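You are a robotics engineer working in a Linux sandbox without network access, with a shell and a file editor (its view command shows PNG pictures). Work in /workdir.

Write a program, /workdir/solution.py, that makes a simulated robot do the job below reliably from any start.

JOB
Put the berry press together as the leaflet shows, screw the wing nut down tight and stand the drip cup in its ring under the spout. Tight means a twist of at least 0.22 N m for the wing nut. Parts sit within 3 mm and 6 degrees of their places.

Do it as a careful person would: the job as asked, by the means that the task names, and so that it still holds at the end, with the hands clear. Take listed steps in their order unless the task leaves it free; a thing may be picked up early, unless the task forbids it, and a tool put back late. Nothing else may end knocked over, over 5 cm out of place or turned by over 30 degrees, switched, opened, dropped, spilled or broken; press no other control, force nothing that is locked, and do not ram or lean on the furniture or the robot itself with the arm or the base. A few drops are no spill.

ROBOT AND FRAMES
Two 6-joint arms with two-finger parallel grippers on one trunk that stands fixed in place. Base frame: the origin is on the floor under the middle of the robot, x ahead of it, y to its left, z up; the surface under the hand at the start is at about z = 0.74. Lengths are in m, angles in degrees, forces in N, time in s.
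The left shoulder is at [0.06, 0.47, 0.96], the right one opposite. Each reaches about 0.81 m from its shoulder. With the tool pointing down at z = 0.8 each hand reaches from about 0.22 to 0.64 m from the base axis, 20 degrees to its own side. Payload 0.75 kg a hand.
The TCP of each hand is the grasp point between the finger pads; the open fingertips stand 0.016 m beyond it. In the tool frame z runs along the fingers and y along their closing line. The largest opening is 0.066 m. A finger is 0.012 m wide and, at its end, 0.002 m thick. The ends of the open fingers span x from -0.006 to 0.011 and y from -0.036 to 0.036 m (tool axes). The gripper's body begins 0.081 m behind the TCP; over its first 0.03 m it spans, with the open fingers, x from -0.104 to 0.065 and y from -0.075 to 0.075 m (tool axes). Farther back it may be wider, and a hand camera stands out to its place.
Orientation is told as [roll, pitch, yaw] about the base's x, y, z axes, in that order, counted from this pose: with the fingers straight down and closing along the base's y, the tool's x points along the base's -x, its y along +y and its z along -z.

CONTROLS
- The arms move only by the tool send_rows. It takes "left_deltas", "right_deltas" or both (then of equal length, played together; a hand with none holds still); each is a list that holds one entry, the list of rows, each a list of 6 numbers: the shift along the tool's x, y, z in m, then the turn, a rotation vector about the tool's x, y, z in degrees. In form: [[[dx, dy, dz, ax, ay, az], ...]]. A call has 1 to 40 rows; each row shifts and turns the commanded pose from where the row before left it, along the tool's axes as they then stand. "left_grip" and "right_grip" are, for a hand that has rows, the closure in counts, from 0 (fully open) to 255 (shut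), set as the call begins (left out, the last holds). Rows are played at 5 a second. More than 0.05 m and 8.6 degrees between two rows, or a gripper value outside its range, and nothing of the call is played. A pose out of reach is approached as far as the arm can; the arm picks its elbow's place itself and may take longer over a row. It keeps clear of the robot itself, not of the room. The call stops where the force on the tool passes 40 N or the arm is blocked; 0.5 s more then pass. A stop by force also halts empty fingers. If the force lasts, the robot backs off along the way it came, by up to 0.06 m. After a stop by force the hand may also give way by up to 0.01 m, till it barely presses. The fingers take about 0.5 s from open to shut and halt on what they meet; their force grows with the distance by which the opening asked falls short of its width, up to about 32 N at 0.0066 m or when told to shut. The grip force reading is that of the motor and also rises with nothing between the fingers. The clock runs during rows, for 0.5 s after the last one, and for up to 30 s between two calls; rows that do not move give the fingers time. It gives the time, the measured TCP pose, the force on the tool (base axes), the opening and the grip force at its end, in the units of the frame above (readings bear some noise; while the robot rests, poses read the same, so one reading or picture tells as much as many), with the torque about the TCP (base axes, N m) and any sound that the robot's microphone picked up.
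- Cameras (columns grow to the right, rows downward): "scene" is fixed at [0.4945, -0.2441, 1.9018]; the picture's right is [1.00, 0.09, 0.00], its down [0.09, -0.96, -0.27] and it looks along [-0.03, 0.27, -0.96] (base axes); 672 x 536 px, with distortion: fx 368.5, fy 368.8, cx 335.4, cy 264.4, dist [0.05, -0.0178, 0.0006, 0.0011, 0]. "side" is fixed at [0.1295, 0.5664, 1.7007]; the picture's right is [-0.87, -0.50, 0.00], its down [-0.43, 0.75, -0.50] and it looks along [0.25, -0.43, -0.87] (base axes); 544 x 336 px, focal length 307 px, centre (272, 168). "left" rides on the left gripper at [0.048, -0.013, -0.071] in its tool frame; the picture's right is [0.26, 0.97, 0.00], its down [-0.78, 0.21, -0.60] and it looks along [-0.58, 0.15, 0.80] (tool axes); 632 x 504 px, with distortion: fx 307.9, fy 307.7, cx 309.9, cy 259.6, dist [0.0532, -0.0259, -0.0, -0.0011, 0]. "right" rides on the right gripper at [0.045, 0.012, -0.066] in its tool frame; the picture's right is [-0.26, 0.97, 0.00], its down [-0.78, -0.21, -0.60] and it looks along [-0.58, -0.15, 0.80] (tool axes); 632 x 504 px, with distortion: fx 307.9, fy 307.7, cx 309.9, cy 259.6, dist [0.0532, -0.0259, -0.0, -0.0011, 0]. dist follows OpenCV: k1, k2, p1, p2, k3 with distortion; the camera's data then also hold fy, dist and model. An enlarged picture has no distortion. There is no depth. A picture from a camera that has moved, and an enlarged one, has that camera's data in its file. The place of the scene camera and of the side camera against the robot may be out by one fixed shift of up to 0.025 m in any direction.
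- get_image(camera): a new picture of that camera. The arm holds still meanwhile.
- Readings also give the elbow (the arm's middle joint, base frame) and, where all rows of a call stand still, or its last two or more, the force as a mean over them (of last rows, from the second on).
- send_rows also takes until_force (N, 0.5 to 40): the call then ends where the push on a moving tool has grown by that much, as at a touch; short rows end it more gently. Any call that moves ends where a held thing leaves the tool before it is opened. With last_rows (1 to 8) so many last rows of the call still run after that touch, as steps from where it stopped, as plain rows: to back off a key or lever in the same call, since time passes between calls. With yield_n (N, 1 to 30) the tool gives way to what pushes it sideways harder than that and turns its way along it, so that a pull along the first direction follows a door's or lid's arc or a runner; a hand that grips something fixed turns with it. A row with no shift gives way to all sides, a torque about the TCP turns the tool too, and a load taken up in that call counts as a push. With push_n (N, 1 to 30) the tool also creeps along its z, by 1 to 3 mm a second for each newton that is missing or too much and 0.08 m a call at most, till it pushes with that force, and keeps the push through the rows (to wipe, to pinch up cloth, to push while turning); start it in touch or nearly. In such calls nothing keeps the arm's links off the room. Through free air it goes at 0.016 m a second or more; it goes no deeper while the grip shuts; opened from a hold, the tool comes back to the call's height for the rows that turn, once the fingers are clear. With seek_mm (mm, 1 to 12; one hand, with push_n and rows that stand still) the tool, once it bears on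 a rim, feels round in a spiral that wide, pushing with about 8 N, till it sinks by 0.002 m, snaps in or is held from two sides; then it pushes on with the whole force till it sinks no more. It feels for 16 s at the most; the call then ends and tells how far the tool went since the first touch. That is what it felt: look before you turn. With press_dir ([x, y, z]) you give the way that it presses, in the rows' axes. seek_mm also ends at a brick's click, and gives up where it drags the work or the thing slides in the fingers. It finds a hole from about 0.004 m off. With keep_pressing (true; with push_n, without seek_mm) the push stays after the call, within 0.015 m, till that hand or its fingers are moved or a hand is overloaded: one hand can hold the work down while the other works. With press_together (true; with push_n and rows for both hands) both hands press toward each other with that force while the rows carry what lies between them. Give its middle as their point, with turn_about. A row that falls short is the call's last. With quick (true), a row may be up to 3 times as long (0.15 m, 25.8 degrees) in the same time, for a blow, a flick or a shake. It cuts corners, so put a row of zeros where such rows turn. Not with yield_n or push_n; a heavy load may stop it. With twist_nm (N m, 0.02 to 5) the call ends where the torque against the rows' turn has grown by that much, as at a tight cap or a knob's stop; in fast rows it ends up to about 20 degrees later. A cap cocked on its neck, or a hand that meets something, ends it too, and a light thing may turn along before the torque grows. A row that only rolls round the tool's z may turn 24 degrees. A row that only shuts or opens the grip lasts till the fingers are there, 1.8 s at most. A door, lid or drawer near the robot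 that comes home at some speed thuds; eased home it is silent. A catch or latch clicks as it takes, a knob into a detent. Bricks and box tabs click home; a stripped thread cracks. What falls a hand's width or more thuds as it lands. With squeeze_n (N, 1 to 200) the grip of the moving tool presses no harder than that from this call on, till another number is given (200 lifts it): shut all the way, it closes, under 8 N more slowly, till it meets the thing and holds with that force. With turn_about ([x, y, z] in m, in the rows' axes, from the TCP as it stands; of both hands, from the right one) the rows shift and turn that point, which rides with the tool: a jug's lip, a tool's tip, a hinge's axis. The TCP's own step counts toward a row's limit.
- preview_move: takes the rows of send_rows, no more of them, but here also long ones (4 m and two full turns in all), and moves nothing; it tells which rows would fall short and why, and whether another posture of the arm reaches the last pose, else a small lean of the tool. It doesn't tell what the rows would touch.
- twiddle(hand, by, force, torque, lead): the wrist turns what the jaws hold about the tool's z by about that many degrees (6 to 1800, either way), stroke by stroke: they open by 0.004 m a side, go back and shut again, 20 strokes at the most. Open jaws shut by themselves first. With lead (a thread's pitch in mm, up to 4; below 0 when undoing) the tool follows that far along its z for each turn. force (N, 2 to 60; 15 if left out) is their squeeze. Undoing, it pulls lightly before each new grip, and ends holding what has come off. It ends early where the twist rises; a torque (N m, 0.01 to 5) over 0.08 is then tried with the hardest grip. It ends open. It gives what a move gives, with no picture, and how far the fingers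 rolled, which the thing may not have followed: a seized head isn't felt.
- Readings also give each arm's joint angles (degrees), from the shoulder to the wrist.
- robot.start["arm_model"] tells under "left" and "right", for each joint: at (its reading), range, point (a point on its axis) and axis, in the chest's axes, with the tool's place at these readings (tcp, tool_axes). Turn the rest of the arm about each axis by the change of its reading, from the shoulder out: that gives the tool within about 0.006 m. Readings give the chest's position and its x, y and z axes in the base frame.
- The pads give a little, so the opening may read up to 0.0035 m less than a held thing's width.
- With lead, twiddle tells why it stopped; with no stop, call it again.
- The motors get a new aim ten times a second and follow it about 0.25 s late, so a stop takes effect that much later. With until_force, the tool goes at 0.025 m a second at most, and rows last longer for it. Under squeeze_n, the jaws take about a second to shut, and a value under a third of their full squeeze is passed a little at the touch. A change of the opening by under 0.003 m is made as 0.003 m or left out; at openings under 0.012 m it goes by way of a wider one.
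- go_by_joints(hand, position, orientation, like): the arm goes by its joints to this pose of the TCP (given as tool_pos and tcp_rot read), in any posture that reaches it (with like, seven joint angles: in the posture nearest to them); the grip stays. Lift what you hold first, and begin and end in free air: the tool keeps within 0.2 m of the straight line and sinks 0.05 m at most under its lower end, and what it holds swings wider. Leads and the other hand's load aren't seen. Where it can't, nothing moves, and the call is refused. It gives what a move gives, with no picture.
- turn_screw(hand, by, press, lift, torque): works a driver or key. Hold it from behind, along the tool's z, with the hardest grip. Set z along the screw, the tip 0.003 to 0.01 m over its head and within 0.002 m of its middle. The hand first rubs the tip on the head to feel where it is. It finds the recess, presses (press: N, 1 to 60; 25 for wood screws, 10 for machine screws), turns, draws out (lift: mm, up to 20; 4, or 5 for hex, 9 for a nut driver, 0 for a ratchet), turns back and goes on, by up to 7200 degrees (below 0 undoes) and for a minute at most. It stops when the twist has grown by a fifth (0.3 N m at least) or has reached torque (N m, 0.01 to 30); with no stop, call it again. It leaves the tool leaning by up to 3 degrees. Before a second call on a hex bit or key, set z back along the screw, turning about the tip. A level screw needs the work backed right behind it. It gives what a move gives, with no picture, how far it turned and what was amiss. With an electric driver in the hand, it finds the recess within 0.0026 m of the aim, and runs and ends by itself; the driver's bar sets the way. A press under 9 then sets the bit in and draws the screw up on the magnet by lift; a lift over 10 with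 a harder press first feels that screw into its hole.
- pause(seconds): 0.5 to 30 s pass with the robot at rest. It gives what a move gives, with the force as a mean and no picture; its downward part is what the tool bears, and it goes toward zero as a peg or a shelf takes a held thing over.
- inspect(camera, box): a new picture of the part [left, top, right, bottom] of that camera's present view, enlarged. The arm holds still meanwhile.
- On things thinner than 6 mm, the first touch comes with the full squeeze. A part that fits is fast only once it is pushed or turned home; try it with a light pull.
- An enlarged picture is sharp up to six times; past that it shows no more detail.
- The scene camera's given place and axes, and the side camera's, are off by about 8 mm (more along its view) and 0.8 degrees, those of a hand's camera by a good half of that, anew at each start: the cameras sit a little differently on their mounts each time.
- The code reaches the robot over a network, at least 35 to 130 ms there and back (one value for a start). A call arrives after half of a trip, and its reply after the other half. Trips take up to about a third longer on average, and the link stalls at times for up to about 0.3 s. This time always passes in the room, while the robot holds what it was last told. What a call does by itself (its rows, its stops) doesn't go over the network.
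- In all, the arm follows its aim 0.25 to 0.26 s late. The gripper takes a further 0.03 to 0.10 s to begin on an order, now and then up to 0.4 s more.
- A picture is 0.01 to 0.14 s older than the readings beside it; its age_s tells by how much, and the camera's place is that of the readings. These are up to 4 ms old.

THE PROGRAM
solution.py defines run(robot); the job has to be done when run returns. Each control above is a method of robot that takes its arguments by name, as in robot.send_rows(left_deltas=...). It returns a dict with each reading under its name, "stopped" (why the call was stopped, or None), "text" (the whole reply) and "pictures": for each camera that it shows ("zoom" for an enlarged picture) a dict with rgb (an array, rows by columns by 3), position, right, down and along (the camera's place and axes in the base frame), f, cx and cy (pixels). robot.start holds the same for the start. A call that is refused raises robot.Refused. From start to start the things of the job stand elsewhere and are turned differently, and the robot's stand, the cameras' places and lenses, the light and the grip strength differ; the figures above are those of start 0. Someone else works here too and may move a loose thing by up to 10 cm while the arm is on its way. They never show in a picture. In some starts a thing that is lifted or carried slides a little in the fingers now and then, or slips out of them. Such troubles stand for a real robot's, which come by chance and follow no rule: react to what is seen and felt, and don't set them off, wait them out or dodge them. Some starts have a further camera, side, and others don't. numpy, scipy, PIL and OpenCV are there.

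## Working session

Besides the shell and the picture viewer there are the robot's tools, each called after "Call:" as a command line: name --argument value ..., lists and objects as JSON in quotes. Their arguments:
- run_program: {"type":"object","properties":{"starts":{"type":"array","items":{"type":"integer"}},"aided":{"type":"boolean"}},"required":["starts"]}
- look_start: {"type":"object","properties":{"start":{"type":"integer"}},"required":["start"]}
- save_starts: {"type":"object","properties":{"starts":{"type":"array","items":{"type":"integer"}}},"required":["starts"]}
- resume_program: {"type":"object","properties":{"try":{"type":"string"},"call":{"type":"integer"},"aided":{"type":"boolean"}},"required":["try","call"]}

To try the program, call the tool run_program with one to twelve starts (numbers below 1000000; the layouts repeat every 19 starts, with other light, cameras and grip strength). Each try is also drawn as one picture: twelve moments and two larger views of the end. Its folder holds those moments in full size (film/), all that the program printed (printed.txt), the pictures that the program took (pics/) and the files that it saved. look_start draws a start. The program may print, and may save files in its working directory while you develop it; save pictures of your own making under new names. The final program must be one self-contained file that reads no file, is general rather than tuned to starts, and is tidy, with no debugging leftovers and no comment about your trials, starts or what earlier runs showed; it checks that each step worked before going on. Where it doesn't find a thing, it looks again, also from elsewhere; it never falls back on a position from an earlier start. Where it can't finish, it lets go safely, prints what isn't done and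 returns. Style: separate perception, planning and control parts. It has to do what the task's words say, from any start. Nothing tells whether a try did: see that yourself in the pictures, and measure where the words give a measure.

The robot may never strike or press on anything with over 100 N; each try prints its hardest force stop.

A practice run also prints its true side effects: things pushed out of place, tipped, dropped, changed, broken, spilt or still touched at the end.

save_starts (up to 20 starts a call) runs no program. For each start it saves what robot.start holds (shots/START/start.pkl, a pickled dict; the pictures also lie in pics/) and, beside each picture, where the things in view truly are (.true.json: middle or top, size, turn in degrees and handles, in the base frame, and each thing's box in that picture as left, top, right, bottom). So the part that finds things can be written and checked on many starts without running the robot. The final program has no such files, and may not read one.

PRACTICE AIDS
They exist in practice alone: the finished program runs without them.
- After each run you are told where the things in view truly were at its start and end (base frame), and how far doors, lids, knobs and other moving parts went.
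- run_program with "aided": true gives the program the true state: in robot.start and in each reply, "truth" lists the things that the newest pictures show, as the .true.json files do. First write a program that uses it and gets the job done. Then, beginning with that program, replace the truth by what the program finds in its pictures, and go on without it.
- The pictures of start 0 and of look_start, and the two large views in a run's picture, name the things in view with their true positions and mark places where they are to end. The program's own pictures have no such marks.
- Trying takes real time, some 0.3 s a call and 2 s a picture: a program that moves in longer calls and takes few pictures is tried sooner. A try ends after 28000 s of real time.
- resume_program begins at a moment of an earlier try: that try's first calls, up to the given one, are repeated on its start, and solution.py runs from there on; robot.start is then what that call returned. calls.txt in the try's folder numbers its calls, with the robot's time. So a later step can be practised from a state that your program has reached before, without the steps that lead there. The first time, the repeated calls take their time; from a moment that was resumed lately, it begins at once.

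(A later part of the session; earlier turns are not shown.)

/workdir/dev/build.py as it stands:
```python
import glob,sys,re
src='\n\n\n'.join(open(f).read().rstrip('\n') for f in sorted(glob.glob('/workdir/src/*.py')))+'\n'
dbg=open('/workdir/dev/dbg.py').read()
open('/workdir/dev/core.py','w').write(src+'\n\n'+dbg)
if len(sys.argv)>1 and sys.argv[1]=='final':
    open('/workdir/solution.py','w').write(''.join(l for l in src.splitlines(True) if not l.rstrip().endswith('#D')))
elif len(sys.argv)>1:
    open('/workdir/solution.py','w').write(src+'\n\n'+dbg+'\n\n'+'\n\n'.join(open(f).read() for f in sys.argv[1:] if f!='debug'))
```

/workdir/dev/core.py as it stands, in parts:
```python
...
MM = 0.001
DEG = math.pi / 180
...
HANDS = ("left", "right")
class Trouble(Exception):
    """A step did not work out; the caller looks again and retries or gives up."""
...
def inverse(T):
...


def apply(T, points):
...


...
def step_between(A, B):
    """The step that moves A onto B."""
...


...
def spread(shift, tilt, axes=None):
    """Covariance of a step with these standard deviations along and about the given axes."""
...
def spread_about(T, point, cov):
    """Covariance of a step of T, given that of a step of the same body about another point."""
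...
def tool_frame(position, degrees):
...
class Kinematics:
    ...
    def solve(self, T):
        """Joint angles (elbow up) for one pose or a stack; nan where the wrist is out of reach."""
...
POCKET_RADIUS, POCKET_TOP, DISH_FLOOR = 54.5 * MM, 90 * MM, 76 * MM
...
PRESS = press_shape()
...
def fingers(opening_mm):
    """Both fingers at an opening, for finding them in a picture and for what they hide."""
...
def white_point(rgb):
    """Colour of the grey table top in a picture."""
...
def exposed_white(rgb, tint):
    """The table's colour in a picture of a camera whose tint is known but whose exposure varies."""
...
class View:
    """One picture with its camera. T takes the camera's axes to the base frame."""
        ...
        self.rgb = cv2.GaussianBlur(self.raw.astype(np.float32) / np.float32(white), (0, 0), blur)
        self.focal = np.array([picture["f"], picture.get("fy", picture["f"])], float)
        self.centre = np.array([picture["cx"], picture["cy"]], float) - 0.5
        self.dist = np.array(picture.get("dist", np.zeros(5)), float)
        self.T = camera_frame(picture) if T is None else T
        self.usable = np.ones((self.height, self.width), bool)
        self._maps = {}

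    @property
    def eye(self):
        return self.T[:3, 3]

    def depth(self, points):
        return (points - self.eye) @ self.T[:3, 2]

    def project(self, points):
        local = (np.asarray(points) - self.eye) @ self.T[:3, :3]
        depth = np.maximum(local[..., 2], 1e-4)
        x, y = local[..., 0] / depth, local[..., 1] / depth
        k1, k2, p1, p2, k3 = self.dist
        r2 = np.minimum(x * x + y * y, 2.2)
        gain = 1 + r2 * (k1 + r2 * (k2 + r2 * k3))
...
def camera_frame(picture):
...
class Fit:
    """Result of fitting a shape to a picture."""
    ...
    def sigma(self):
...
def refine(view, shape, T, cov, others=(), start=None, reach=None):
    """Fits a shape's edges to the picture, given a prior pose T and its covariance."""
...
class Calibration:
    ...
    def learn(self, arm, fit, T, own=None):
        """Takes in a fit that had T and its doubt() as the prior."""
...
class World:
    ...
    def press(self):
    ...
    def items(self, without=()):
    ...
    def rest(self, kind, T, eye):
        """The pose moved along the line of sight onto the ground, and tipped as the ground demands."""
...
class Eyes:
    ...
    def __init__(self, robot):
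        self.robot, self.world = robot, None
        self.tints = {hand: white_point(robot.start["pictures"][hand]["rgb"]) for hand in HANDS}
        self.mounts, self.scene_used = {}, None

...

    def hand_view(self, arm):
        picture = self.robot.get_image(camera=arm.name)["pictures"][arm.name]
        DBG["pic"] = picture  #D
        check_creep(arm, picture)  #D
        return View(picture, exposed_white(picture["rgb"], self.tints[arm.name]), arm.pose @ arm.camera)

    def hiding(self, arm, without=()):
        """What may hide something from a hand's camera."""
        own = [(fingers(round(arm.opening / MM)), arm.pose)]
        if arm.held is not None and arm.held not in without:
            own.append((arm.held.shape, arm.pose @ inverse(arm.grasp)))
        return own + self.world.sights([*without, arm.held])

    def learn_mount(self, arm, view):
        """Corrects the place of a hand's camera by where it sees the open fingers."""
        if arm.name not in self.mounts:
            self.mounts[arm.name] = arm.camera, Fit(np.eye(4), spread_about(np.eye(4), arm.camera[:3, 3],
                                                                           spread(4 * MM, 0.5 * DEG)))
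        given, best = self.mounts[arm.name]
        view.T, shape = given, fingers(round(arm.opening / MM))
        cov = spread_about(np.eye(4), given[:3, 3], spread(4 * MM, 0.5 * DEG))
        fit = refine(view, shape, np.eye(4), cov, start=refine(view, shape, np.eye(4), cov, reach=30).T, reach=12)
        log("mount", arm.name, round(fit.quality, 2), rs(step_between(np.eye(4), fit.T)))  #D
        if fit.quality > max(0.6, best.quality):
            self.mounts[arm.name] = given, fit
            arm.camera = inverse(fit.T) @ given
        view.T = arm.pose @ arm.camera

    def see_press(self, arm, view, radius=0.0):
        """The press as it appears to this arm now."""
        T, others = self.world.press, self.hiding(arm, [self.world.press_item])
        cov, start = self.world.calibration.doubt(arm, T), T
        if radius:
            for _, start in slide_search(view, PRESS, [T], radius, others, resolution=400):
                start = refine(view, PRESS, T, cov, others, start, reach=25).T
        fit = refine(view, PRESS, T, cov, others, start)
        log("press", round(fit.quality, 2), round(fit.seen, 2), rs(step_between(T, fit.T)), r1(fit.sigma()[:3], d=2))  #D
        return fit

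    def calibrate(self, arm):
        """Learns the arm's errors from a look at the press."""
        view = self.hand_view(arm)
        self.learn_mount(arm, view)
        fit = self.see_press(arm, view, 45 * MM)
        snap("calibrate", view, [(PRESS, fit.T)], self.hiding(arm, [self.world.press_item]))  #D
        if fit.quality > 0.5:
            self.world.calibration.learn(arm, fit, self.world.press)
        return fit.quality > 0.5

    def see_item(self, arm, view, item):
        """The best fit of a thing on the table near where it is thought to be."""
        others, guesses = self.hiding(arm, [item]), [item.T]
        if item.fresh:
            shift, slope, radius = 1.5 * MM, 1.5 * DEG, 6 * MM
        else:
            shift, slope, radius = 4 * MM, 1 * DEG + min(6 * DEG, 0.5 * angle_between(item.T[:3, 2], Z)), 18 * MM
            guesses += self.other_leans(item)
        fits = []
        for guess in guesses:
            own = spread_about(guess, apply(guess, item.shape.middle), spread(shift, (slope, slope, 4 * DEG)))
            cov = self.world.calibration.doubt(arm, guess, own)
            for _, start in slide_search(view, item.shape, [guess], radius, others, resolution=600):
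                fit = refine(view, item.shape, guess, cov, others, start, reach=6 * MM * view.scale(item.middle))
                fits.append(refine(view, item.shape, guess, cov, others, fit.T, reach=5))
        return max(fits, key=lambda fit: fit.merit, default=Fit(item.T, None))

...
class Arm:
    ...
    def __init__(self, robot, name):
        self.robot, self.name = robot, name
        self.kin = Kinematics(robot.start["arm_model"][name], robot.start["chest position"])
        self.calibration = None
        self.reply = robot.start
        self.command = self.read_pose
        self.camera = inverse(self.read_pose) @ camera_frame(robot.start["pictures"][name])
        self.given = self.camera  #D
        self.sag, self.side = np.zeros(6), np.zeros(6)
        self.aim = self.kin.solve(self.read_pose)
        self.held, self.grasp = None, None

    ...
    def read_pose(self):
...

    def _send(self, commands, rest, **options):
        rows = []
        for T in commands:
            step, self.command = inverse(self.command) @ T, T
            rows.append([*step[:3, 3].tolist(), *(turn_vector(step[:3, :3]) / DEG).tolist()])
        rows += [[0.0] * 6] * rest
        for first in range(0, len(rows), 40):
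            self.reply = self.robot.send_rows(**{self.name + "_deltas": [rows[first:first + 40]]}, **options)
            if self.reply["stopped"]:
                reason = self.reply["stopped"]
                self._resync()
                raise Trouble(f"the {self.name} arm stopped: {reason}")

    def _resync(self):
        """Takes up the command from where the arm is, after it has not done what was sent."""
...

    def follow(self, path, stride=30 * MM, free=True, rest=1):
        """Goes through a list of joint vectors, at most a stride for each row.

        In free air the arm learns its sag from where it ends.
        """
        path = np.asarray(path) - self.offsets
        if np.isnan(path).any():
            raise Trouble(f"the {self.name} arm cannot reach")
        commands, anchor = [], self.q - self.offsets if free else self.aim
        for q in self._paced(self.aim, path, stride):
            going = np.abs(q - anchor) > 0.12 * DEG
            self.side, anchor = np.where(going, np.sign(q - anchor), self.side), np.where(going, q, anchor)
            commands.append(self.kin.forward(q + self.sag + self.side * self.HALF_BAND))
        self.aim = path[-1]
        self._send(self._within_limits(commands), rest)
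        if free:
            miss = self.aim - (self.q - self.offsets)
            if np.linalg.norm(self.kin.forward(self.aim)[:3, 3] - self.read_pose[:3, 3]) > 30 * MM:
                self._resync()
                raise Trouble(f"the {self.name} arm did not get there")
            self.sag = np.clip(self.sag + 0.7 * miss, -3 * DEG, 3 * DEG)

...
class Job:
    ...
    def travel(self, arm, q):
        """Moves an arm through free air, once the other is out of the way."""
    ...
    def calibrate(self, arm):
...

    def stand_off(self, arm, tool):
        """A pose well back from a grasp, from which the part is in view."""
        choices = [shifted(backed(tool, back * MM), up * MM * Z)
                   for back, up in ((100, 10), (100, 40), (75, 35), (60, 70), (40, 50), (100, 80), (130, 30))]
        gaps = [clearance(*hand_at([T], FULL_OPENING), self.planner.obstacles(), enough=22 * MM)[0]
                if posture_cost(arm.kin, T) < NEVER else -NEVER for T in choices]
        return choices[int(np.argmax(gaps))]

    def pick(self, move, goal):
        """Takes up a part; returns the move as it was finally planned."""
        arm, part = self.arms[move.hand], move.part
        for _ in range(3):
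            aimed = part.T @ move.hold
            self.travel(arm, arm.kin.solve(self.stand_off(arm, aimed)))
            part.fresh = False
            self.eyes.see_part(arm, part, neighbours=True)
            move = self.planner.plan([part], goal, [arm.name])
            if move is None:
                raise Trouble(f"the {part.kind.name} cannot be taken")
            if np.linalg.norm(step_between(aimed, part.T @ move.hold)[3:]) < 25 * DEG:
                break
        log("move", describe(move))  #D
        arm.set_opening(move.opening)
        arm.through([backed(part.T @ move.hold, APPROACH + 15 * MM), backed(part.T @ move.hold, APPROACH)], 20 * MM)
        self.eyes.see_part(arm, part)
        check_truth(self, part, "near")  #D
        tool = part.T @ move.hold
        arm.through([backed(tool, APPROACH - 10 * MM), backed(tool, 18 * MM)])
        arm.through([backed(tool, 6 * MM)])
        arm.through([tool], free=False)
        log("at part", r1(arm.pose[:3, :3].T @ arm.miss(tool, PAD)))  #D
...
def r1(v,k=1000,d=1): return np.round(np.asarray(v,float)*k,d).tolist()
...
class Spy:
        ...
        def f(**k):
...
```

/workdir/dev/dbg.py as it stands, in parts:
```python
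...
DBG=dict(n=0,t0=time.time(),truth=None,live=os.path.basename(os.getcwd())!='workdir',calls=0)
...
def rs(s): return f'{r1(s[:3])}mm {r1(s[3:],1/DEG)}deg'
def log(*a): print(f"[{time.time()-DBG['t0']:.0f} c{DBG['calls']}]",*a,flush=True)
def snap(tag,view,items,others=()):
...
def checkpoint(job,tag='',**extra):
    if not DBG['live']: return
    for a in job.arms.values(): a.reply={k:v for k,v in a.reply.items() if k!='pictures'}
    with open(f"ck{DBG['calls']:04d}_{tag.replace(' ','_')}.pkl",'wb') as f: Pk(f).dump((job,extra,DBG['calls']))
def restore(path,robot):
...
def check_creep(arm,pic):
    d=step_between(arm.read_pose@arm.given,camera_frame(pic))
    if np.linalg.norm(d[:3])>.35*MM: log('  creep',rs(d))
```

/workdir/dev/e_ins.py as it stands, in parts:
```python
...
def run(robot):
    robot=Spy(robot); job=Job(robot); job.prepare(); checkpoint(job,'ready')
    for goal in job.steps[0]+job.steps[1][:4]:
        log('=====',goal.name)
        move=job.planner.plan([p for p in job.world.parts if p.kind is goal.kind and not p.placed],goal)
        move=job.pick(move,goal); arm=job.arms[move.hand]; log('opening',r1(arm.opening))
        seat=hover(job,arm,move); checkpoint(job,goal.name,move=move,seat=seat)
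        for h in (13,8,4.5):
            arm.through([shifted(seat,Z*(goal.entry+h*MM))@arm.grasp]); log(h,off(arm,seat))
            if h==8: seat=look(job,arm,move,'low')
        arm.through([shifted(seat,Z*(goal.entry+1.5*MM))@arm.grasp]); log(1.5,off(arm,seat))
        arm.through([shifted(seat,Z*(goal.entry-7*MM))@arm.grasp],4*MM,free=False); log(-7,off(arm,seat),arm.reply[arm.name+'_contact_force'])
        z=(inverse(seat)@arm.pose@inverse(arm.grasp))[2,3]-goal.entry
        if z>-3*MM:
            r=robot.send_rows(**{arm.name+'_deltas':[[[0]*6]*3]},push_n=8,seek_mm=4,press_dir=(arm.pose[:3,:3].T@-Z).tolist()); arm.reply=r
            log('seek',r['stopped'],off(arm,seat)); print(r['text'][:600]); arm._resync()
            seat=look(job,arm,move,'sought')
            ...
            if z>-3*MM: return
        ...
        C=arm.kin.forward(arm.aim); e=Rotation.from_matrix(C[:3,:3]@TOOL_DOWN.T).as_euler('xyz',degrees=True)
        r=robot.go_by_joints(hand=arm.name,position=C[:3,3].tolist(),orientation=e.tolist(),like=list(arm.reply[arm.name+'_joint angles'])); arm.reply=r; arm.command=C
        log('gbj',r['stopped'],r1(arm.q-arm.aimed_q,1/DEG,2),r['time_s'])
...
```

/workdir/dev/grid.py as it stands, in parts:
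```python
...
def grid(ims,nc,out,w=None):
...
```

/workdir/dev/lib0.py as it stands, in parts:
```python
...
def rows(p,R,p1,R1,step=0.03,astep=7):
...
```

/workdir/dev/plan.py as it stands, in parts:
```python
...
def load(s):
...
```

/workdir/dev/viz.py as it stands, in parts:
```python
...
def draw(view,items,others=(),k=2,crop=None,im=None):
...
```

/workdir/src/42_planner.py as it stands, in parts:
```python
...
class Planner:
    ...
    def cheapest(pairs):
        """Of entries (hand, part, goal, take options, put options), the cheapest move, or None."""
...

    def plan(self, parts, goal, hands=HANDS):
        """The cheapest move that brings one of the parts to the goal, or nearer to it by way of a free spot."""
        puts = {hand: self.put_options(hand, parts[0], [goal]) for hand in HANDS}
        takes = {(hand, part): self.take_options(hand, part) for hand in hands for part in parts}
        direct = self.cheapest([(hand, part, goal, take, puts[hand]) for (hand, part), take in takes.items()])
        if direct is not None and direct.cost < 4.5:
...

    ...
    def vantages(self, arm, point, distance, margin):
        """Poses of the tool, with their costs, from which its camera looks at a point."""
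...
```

View /tmp/v.jpg

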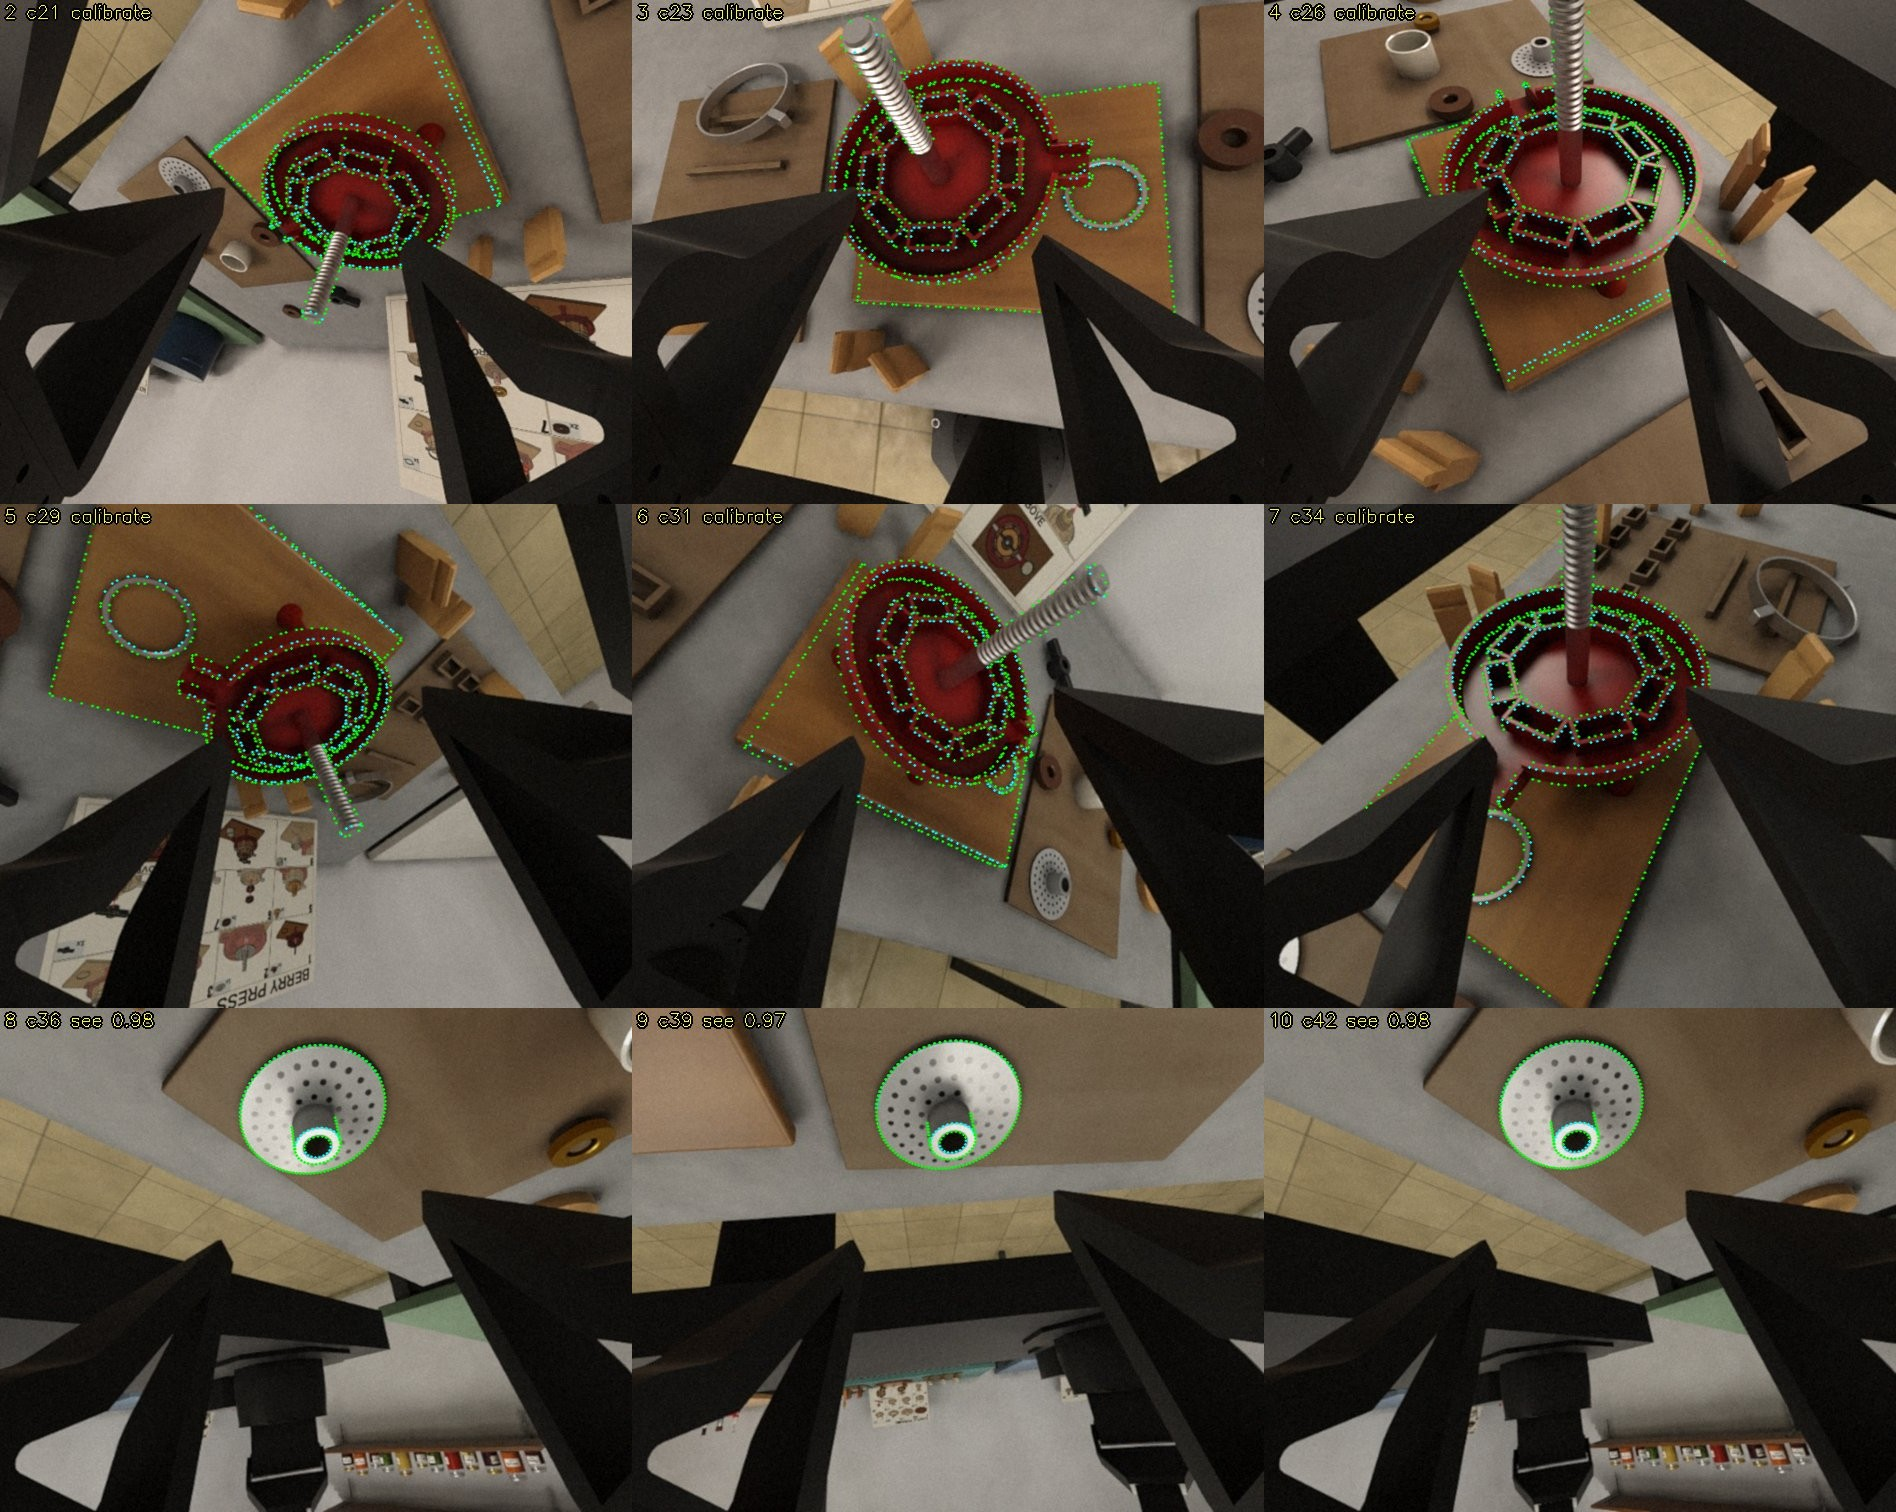

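```bash
cd /workdir; ls runs/014_start1/pics | tail -22 | tr '\n' ' '; cat runs/014_start1/pics/*_left.json | head -c 700; echo; cat > dev/ff.py <<'E'
import sys,glob,json; sys.path.insert(0,'dev')
from core import *; from viz import *
from PIL import Image
def loadpic(f):
    p=json.load(open(f[:-4]+'.json')); p['rgb']=np.array(Image.open(f).convert('RGB')); return p
E
cat dev/fingerfit.py | head -40
```

```text
020_zoom.json 020_zoom.png 021_zoom.json 021_zoom.png 024_left.json 024_left.png 027_left.json 027_left.png 031_left.json 031_left.png 036_right.json 036_right.png 039_right.json 039_right.png 043_right.json 043_right.png 046_right.json 046_right.png 050_right.json 050_right.png 054_right.json 054_right.png {"position": [0.2249, 0.0841, 1.1563], "right": [-0.2513, 0.9678, 0.0171], "down": [0.7811, 0.1923, 0.5941], "along": [0.5716, 0.1626, -0.8043], "f": 307.9, "cx": 309.9, "cy": 259.6, "fy": 307.7, "dist": [0.0532, -0.0259, -0.0, -0.0011, 0], "model": "radial", "age_s": 0.023}{"position": [0.3034, 0.1796, 1.0282], "right": [0.5993, 0.7329, -0.3221], "down": [0.6251, -0.1771, 0.7603], "along": [0.5002, -0.6569, -0.5643], "f": 307.9, "cx": 309.9, "cy": 259.6, "fy": 307.7, "dist": [0.0532, -0.0259, -0.0, -0.0011, 0], "model": "radial", "age_s": 0.02}{"position": [0.3307, -0.043, 1.0283], "right": [0.0981, -0.9611, -0.2585], "down": [-0.979, -0.0465, -0.1985], "along": [0.1788, 0.2726, -0.9453], "
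import sys; sys.path.insert(0,'dev')
from bundle import *; from viz import *
import functools
D=dict(xa=-2,xb=9,yi=0,yo=0.8,Xa=-21,Xb=18,Yi=5.2,Yo=22.5,Yo2=22.5,yo2=0.8)
def mk(w):
    def make(d):
        S=[]
        for s in (-1,1):
            c=[(x,s*(w/2+y),16) for x in (d['xa'],d['xb']) for y in (d['yi'],d['yo'])]+[(x,s*(w/2+y),-36) for x in (d['Xa'],d['Xb']) for y in (d['Yi'],d['Yo'])]
            S.append(Block(np.array(c)*MM))
        return Shape({'black':S},1.5*MM,lambda p:p[:,2]>-22)
    return make
poses=[];obs=[]
for run in ('006_start18','006_start7','006_start3'):
    L=pickle.load(open(f'runs/{run}/log.pkl','rb'))
    for h in HANDS:
        F=[l for l in L if l['tag']=='fingers' and l['cam']==h][:4]
        O=[]
        for l in F:
            T=tool_frame(l['r'][h+'_tool_pos'],l['r'][h+'_tcp_rot']); v=View(l['pic'],white_point(l['pic']['rgb'])); v.T=inverse(T)@v.T if not O else O[0][0].T
            O.append((v,len(poses),mk(l['r'][h+'_width']*1000),()))
        cov=spread_about(np.eye(4),O[0][0].eye,spread(4*MM,0.5*DEG))
        f=refine(O[0][0],O[0][2](D),np.eye(4),cov,reach=30); f=refine(O[0][0],O[0][2](D),np.eye(4),cov,start=f.T,reach=12)
        print(run,h,(O[0][0].eye*1000).round(1),(step_between(np.eye(4),f.T)*np.r_[[1000]*3,[57.3]*3]).round(1),f.quality)
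        poses.append([f.T,cov,np.eye(4)]); obs+=O
free=['xa','xb','yi','yo','Xa','Xb','Yi','Yo']
D=bundle(D,free,poses,obs,(8,6,4,3,2,1.5,1,1))
D=bundle(D,free,poses,obs,(2,1,1))
for p,o in zip(poses,obs[::4]):
    E=inverse(p[0])@o[0].T; print((E[:3,3]*1000).round(1),(step_between(o[0].T,E)*np.r_[[1000]*3,[57.3]*3]).round(1))
grid([draw(o[0],[(o[2](D),poses[o[1]][0],(0,255,0))],k=1.5) for o in (obs[0],obs[3],obs[12],obs[14])],2,'dev/a.png')
```

```bash
cd /workdir; cat >> dev/ff.py <<'E'
if __name__=='__main__':
    st=pickle.load(open('shots/1/start.pkl','rb')); ims=[]
    for h in HANDS:
        given=inverse(tool_frame(st[h+'_tool_pos'],st[h+'_tcp_rot']))@camera_frame(st['pictures'][h]); tint=white_point(st['pictures'][h]['rgb'])
        print(h,r1(given[:3,3]),r1(st[h+'_width']))
        for k,f in enumerate(sorted(glob.glob(f'runs/014_start1/pics/*_{h}.png'))):
            p=loadpic(f); v=View(p,exposed_white(p['rgb'],tint),given); shape=fingers(66)
            cov=spread_about(np.eye(4),given[:3,3],spread(4*MM,0.5*DEG))
            fit=refine(v,shape,np.eye(4),cov,start=refine(v,shape,np.eye(4),cov,reach=30).T,reach=12)
            E=inverse(fit.T)@given; s=step_between(given,E)
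            print(f[-14:],round(fit.quality,2),'cam axes',r1(given[:3,:3].T@s[:3]),r1(given[:3,:3].T@s[3:],1/DEG,2),r1(fit.sigma()[:3],d=2))
            if k in (1,2): ims.append(draw(v,[(shape,fit.T,(0,255,0))],k=1.6)[240:700])
    grid(ims,2,'/tmp/v.jpg')
E
python3 dev/ff.py
```

```text
left [47.7, -13.0, -70.8] 65.9
s/000_left.png 0.98 cam axes [-2.0, -2.8, -11.4] [-0.04, 0.06, -0.66] [0.07, 0.07, 0.17]
s/024_left.png 0.98 cam axes [-2.0, -2.8, -11.3] [-0.03, 0.16, -0.49] [0.07, 0.07, 0.18]
s/027_left.png 0.88 cam axes [-2.1, -3.0, -10.6] [0.02, 0.09, -0.74] [0.09, 0.07, 0.19]
s/031_left.png 0.9 cam axes [1.7, -4.3, -4.6] [-0.06, -0.82, 0.35] [0.08, 0.08, 0.19]
right [48.6, 13.0, -71.7] 65.9
/000_right.png 0.94 cam axes [-3.3, -2.8, -3.9] [-0.26, -0.52, 0.15] [0.06, 0.07, 0.14]
/036_right.png 0.94 cam axes [-3.3, -2.9, -3.7] [-0.32, -0.58, -0.06] [0.06, 0.07, 0.15]
/039_right.png 0.91 cam axes [-7.8, -4.3, 4.1] [-0.14, 0.79, -1.1] [0.06, 0.08, 0.15]
/043_right.png 0.85 cam axes [-2.9, -2.9, -3.6] [-0.26, -0.75, 0.04] [0.07, 0.07, 0.18]
/046_right.png 0.91 cam axes [-3.5, -2.6, -3.6] [-0.12, -0.45, -0.15] [0.07, 0.08, 0.17]
/050_right.png 0.88 cam axes [-3.2, -2.6, -3.9] [-0.14, -0.6, -0.21] [0.07, 0.09, 0.18]
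/054_right.png 0.87 cam axes [-3.7, -2.6, -3.6] [-0.08, -0.35, -0.17] [0.07, 0.08, 0.17]
```

View /tmp/v.jpg

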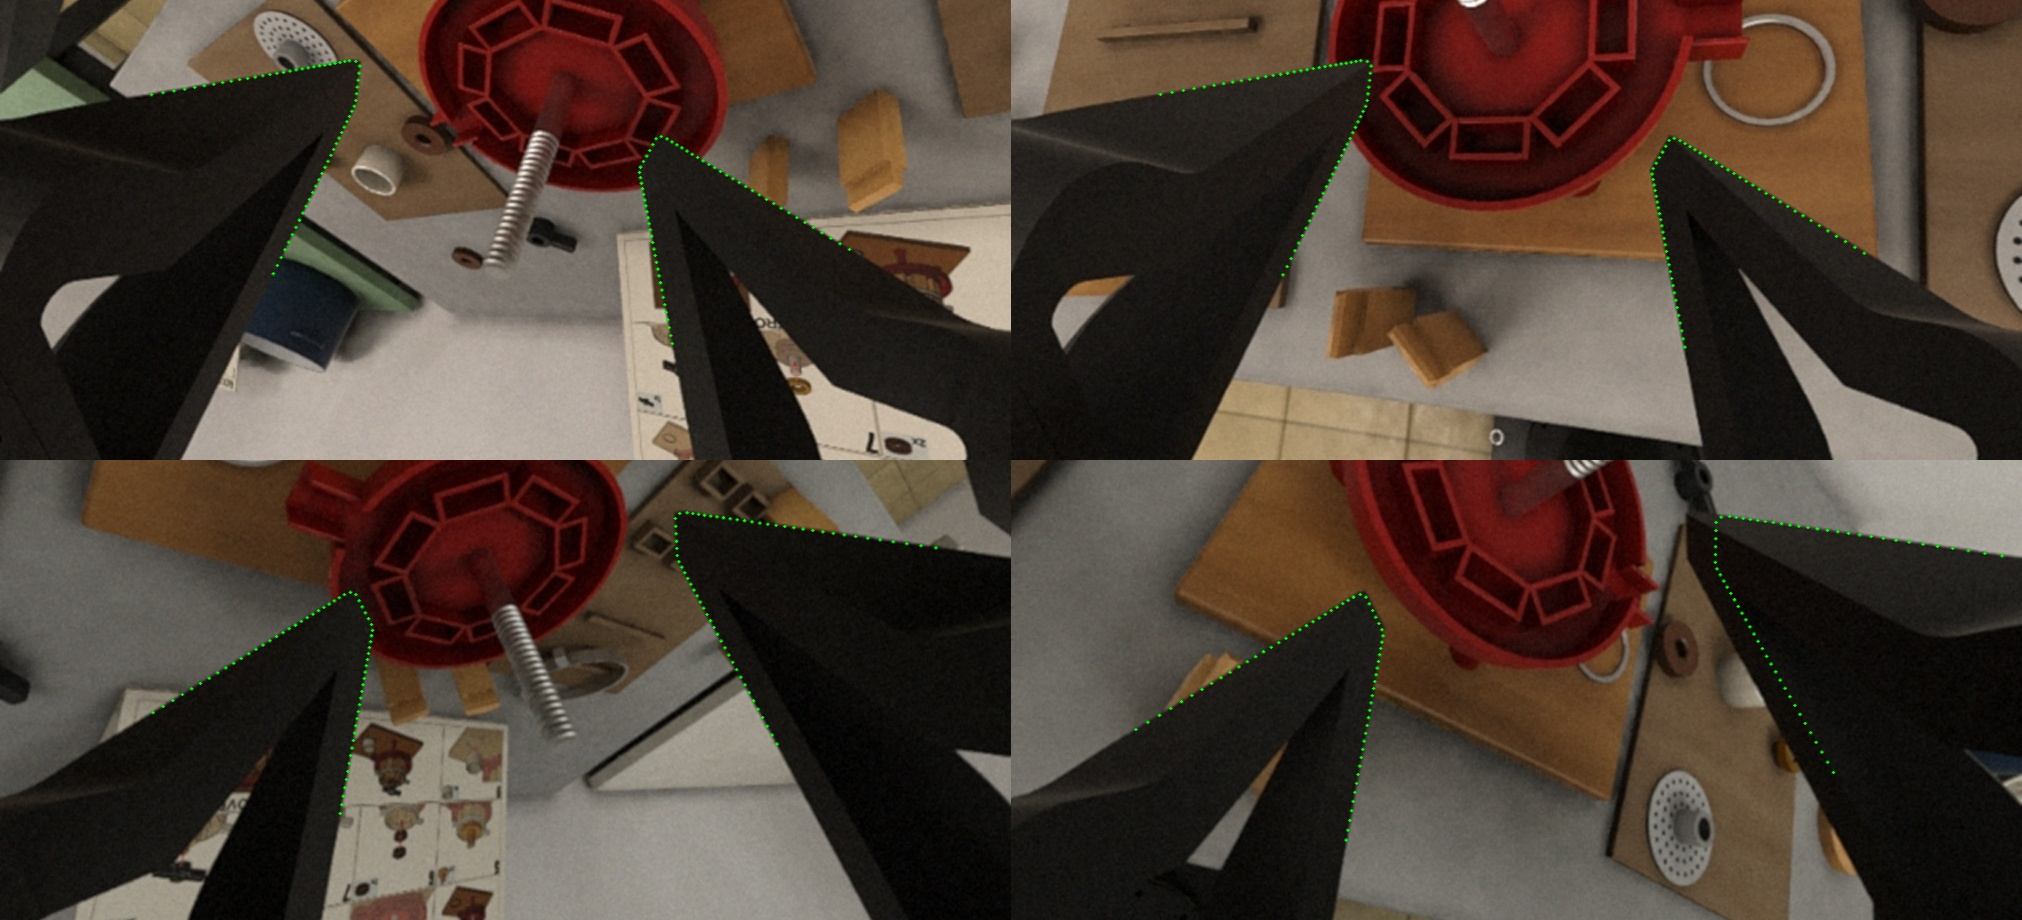

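```bash
cd /workdir; python3 - <<'E'
import re
def sub(p,a,b,n=1):
    s=open(p).read(); assert a in s,(p,a); open(p,'w').write(s.replace(a,b) if n==0 else s.replace(a,b,n))
def cut(p,a,b,new):
    s=open(p).read(); i=s.index(a); j=s.index(b,i) if b else len(s); open(p,'w').write(s[:i]+new+s[j:])
open('/workdir/dev/ed.py','w').write('''import glob
def P(p): return p if '/' in p else glob.glob(f'/workdir/src/{p}*')[0]
def sub(p,a,b,n=1):
    p=P(p); s=open(p).read(); assert a in s,(p,a); open(p,'w').write(s.replace(a,b) if n==0 else s.replace(a,b,n))
def cut(p,a,b,new):
    p=P(p); s=open(p).read(); i=s.index(a); j=s.index(b,i+1) if b else len(s); open(p,'w').write(s[:i]+new+s[j:])
''')
E
python3 - <<'E'
import sys; sys.path.insert(0,'/workdir/dev')
from ed import *
cut('50','        self.reply = robot.start','    @property\n    def offsets','''        self._note(robot.start)
        self.command, self.aim = self.read_pose, self.kin.solve(self.read_pose)
        self.camera = self.given_camera = inverse(self.read_pose) @ camera_frame(robot.start["pictures"][name])
        self.sag, self.side = np.zeros(6), np.zeros(6)
        self.held, self.grasp = None, None

    def _note(self, reply):
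        self.read_pose = tool_frame(reply[self.name + "_tool_pos"], reply[self.name + "_tcp_rot"])
        self.opening, self.force = reply[self.name + "_width"], np.array(reply[self.name + "_contact_force"])
        self.joint_readings = list(reply[self.name + "_joint angles"])

    def picture(self):
        """A picture of the hand's camera. Its data also tell where the arm has come to rest."""
        picture = self.robot.get_image(camera=self.name)["pictures"][self.name]
        check_creep(self, picture)  #D
        self.read_pose = camera_frame(picture) @ inverse(self.given_camera)
        return picture

''')
cut('50','    @property\n    def read_pose','    @property\n    def pose','''    @property
    def q(self):
        fine = self.kin.solve(self.read_pose)
        return (self.kin.joints(self.joint_readings) if np.isnan(fine).any() else fine) + self.offsets

''')
cut('50','    @property\n    def opening','    def _send','')
sub('50','''            self.reply = self.robot.send_rows(**{self.name + "_deltas": [rows[first:first + 40]]}, **options)
            if self.reply["stopped"]:
                reason = self.reply["stopped"]
                self._resync()
                raise Trouble(f"the {self.name} arm stopped: {reason}")''','''            reply = self.robot.send_rows(**{self.name + "_deltas": [rows[first:first + 40]]}, **options)
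            self._note(reply)
            if reply["stopped"]:
                self._resync()
                raise Trouble(f"the {self.name} arm stopped: {reply['stopped']}")''')
sub('50','free=True, rest=1','free=True, rest=3',0)
cut('38','    def hand_view','    def hiding','''    def hand_view(self, arm):
        picture = arm.picture()
        return View(picture, exposed_white(picture["rgb"], self.tints[arm.name]), arm.pose @ arm.camera)

''')
cut('38','    def learn_mount','    def see_press','''    def learn_mount(self, arm, views):
        """Corrects the place of a hand's camera by the outline of the open fingers, which are dark in all views."""
        level = np.clip(np.max([view.rgb.mean(2) for view in views], axis=0), 0.33, 0.75) - 0.25
        view = copy.copy(views[0])
        view.rgb, view.T = np.dstack([level] * 3), arm.given_camera
        cov = spread_about(np.eye(4), view.eye, spread((5 * MM, 5 * MM, 8 * MM), 0.5 * DEG, view.T[:3, :3]))
        shape, fit = fingers(round(arm.opening / MM)), Fit(np.eye(4), cov)
        for reach in (30, 30, 12):
            fit = refine(view, shape, np.eye(4), cov, start=fit.T, reach=reach)
        log("mount", arm.name, round(fit.quality, 2), rs(step_between(np.eye(4), fit.T)))  #D
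        if fit.quality > 0.6:
            arm.camera = inverse(fit.T) @ arm.given_camera

''')
cut('38','    def calibrate','    def see_item','''    def calibrate(self, arm, view):
        """Learns the arm's errors from a look at the press."""
        view.T = arm.pose @ arm.camera
        fit = self.see_press(arm, view, 45 * MM)
        snap("calibrate", view, [(PRESS, fit.T)], self.hiding(arm, [self.world.press_item]))  #D
        if fit.quality > 0.5:
            self.world.calibration.learn(arm, fit, self.world.press)
        return fit.quality > 0.5

''')
sub('38','self.mounts, self.scene_used = {}, None','self.scene_used = None')
sub('00','import functools','import copy\nimport functools')
cut('60','    def calibrate','    def stand_off','''    def calibrate(self, arm):
        """Looks at the press from three different postures, and from more if it is hard to make out."""
        visited, good = [], 0
        for distances in ((0.30, 0.26, 0.28), (0.24, 0.33)):
            looks = []
            for distance in distances:
                visited.append(self.planner.new_vantage(arm, apply(self.world.press, DISH_FLOOR * Z), distance, visited))
                self.travel(arm, visited[-1])
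                looks.append((self.eyes.hand_view(arm), copy.copy(arm)))
            self.eyes.learn_mount(arm, [view for view, _ in looks])
            for view, then in looks:
                then.camera = arm.camera
                good += self.eyes.calibrate(then, view)
                log("offsets", arm.name, r1(arm.offsets, 1 / DEG), r1(then.q, 1 / DEG, 0))  #D
            if good >= 2:
                return
        raise Trouble(f"the {arm.name} hand's camera does not find the press")

''')
open('/workdir/src/42_planner.py','a').write('''
    def new_vantage(self, arm, point, distance, visited):
        """Joint angles for a look at a point, as unlike the visited ones as can be."""
        tools, costs = self.vantages(arm, point, distance, 50 * MM)
        if not len(tools):
            raise Trouble(f"the {arm.name} hand cannot get a view")
        joints = arm.kin.solve(tools)
        novelty = [np.linalg.norm(np.minimum(np.abs(joints - q), 60 * DEG), axis=1) for q in visited]
        return joints[np.argmin(costs - (1.5 * np.min(novelty, axis=0) if visited else -np.abs(joints[:, 5])))]
''')
sub('42','''    def plan(self, parts, goal, hands=HANDS):
        """The cheapest move that brings one of the parts to the goal, or nearer to it by way of a free spot."""
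''','''    def plan(self, parts, goal, hands=HANDS, near=None):
        """The cheapest move that brings one of the parts to the goal, or nearer to it by way of a free spot.

        Grasps that are turned like the tool's pose near are preferred.
        """
''')
sub('42','''        direct = self.cheapest(''','''        for take in takes.values() if near is not None else ():
            take.cost += 0.5 * np.minimum(np.linalg.norm(take.tools[..., :3, :3] - near[:3, :3], axis=(-1, -2)), 1)
        direct = self.cheapest(''')
sub('60','self.planner.plan([part], goal, [arm.name])','self.planner.plan([part], goal, [arm.name], aimed)')
sub('60','''                break
        log("move"''','''                break
        else:
            self.travel(arm, arm.kin.solve(self.stand_off(arm, part.T @ move.hold)))
        log("move"''')
d='/workdir/dev/dbg.py'
sub(d,'arm.read_pose@arm.given,','arm.read_pose@arm.given_camera,')
sub(d,"    if np.linalg.norm(d[:3])>.35*MM","    DBG['pic']=pic\n    if np.linalg.norm(d[:3])>.35*MM")
sub(d,"    for a in job.arms.values(): a.reply={k:v for k,v in a.reply.items() if k!='pictures'}\n","")
e='/workdir/dev/e_ins.py'
sub(e,"arm.reply[arm.name+'_contact_force']","arm.force",0); sub(e,"arm.reply=r","arm._note(r)",0); sub(e,"list(arm.reply[arm.name+'_joint angles'])","arm.joint_readings")
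E
python3 dev/build.py dev/e_ins.py
```

```text
(no output)
```

Call:
run_program --starts '[1]' --aided true

```text
start 1: the program ran to its end; ended at 280 s after 112 calls; force stops 0; side effects: bp stave7 is still touched; picture: runs/015_start1/film.png
truly, at the start (base frame, m): sieve disc middle [0.343, -0.251, 0.759], turned -104.0 degrees; basket stave middle [0.32, 0.48, 0.779], turned 42.0 degrees; basket stave middle [0.291, 0.097, 0.779], turned 89.0 degrees; basket stave middle [0.467, 0.532, 0.779], turned -52.0 degrees; basket stave middle [0.391, 0.504, 0.779], turned -2.0 degrees; basket stave middle [0.307, 0.316, 0.787], turned 68.0 degrees; basket stave middle [0.611, 0.075, 0.779], turned 47.0 degrees; basket stave middle [0.28, 0.055, 0.779], turned 136.0 degrees; basket stave middle [0.588, 0.141, 0.779], turned -142.0 degrees; steel hoop middle [0.58, 0.3, 0.762], turned -119.0 degrees; press plate middle [0.424, -0.549, 0.77], turned -166.0 degrees; spacer block middle [0.482, -0.209, 0.753], turned -72.0 degrees; spacer block middle [0.726, -0.386, 0.745], turned -131.0 degrees; thrust washer middle [0.458, -0.4, 0.76], turned -94.0 degrees; drip cup middle [0.497, -0.306, 0.765], turned 27.0 degrees; wing nut middle [0.672, -0.198, 0.752], turned -135.0 degrees
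truly, at the end (base frame, m): sieve disc middle [0.439, 0.019, 0.825], turned 31.0 degrees; basket stave middle [0.32, 0.48, 0.779], turned 42.0 degrees; basket stave middle [0.291, 0.097, 0.779], turned 89.0 degrees; basket stave middle [0.494, 0.022, 0.854], turned 0.0 degrees; basket stave middle [0.391, 0.504, 0.779], turned -2.0 degrees; basket stave middle [0.307, 0.316, 0.787], turned 68.0 degrees; basket stave middle [0.611, 0.075, 0.779], turned 47.0 degrees; basket stave middle [0.486, -0.012, 0.867], turned 135.0 degrees; basket stave middle [0.588, 0.141, 0.779], turned -142.0 degrees; steel hoop middle [0.58, 0.3, 0.762], turned -119.0 degrees; press plate middle [0.424, -0.549, 0.77], turned -166.0 degrees; spacer block middle [0.482, -0.209, 0.753], turned -72.0 degrees; spacer block middle [0.726, -0.386, 0.745], turned -131.0 degrees; thrust washer middle [0.458, -0.4, 0.76], turned -94.0 degrees; drip cup middle [0.497, -0.306, 0.765], turned 27.0 degrees; wing nut middle [0.672, -0.198, 0.752], turned -135.0 degrees
.16, 0.28, 0.45, 0.02, -0.29] 215.1
[140 c89] ===== stave 2
[146 c92]   creep [0.6, 0.8, -0.1]mm [0.0, -0.1, 0.0]deg
[146 c92] see stave 0.91 1.0 [2.6, -3.4, 5.1]mm [-0.6, -3.1, 0.4]deg
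[146 c92] move S2:r 0.5 w14z53 t-22/-20 o36/29
[148 c95]   creep [0.6, 0.7, 0.0]mm [0.0, -0.0, 0.0]deg
[148 c95] see stave 0.78 0.99 [-0.8, -0.4, 3.2]mm [0.7, -1.6, -1.4]deg
[148 c95]   TRUE near est-true [-5.6, -7.3, 8.7] tilt 3.6 0 dyaw -0.9
[150 c98] at part [0.3, -0.5, -0.3]
[152 c101] opening 12.9
[157 c104]   creep [0.5, 0.9, -0.2]mm [0.0, -0.0, -0.0]deg
[157 c104] held 0.61 0.91 [0.5, 1.2, -2.7]mm [1.2, -2.7, -0.6]deg [0.2, 0.13, 0.38]
[157 c104] press 0.82 0.28 [1.6, 1.4, 1.0]mm [-0.1, 0.3, 0.1]deg [0.19, 0.24, 0.18]
[157 c104]   TRUE hover est-true [-9.1, -6.2, 10.9] tilt 3.3 3 dyaw -1.0
[157 c104]   implied true seat [483.1, -15.5, 845.3]
[159 c105] 13 [2.6, -1.0, 27.4]mm [0.1, -0.2, 0.0]deg
[160 c106] 8 [0.3, -1.0, 23.8]mm [-0.3, 0.2, 0.1]deg
[160 c107]   creep [0.3, 0.8, 0.1]mm [0.0, -0.1, 0.0]deg
[160 c107] held 0.6 0.91 [-0.3, -0.1, 0.5]mm [0.1, -1.7, 0.5]deg [0.19, 0.13, 0.37]
[160 c107] press 0.76 0.26 [2.2, 1.6, 1.5]mm [-0.1, 0.0, -0.0]deg [0.18, 0.22, 0.16]
[160 c107]   TRUE low est-true [-8.7, -6.5, 11.7] tilt 1.8 6 dyaw -1.5
[160 c107]   implied true seat [482.6, -15.0, 845.0]
[162 c108] 4.5 [0.3, -0.8, 23.4]mm [-0.5, -0.3, -0.1]deg
[163 c109] 1.5 [0.0, -2.1, 22.7]mm [-1.1, 0.2, 0.0]deg
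[164 c110] -7 [0.3, -4.8, 22.5]mm [-1.5, 0.2, 0.1]deg [-0.9 -0.1 19.2]
[176 c111] seek None [-0.1, -4.8, 14.6]mm [0.0, 0.8, -0.4]deg
time_s: 280.1
left_tool_pos: [0.2329, 0.6005, 1.2986]
left_tcp_rot: [0.1, -33.7, 37.8]
left_contact_force: [0.7, 0.0, 0.6]
left_mean force: [0.55, 0.18, 0.59]
left_wrist_torque: [0.02, -0.05, 0.0]
left_width: 0.0289
left_gripper_force: 0.0
left_joint angles: [-36.1, -30.7, 0.0, 74.5, -1.0, 102.5, 1.1]
left_elbow: [-0.022, 0.4101, 1.2479]
right_tool_pos: [0.4866, -0.0106, 0.8903]
right_tcp_rot: [0.2, -16.0, 44.5]
right_contact_force: [8.0, 8.7, 10.9]
right_mean force: [-1.59, -2.52, 10.84]
right_wrist_torque: [-0.09, -0.05, 0.0]
right_width: 0.0129
right_gripper_force: 24.4
right_joint angles: 
[177 c112]   creep [0.2, 0.4, -0.0]mm [0.0, -0.0, 0.0]deg
[177 c112] held 0.64 0.91 [-6.2, -0.1, -3.5]mm [-0.3, -4.8, -0.7]deg [0.2, 0.13, 0.39]
[177 c112] press 0.81 0.23 [2.5, 1.8, 1.4]mm [-0.2, 0.1, -0.1]deg [0.17, 0.2, 0.15]
[177 c112]   TRUE sought est-true [-7.3, -4.2, 9.2] tilt 4.7 1 dyaw 0.1
[177 c112]   implied true seat [481.4, -17.2, 847.6]
```

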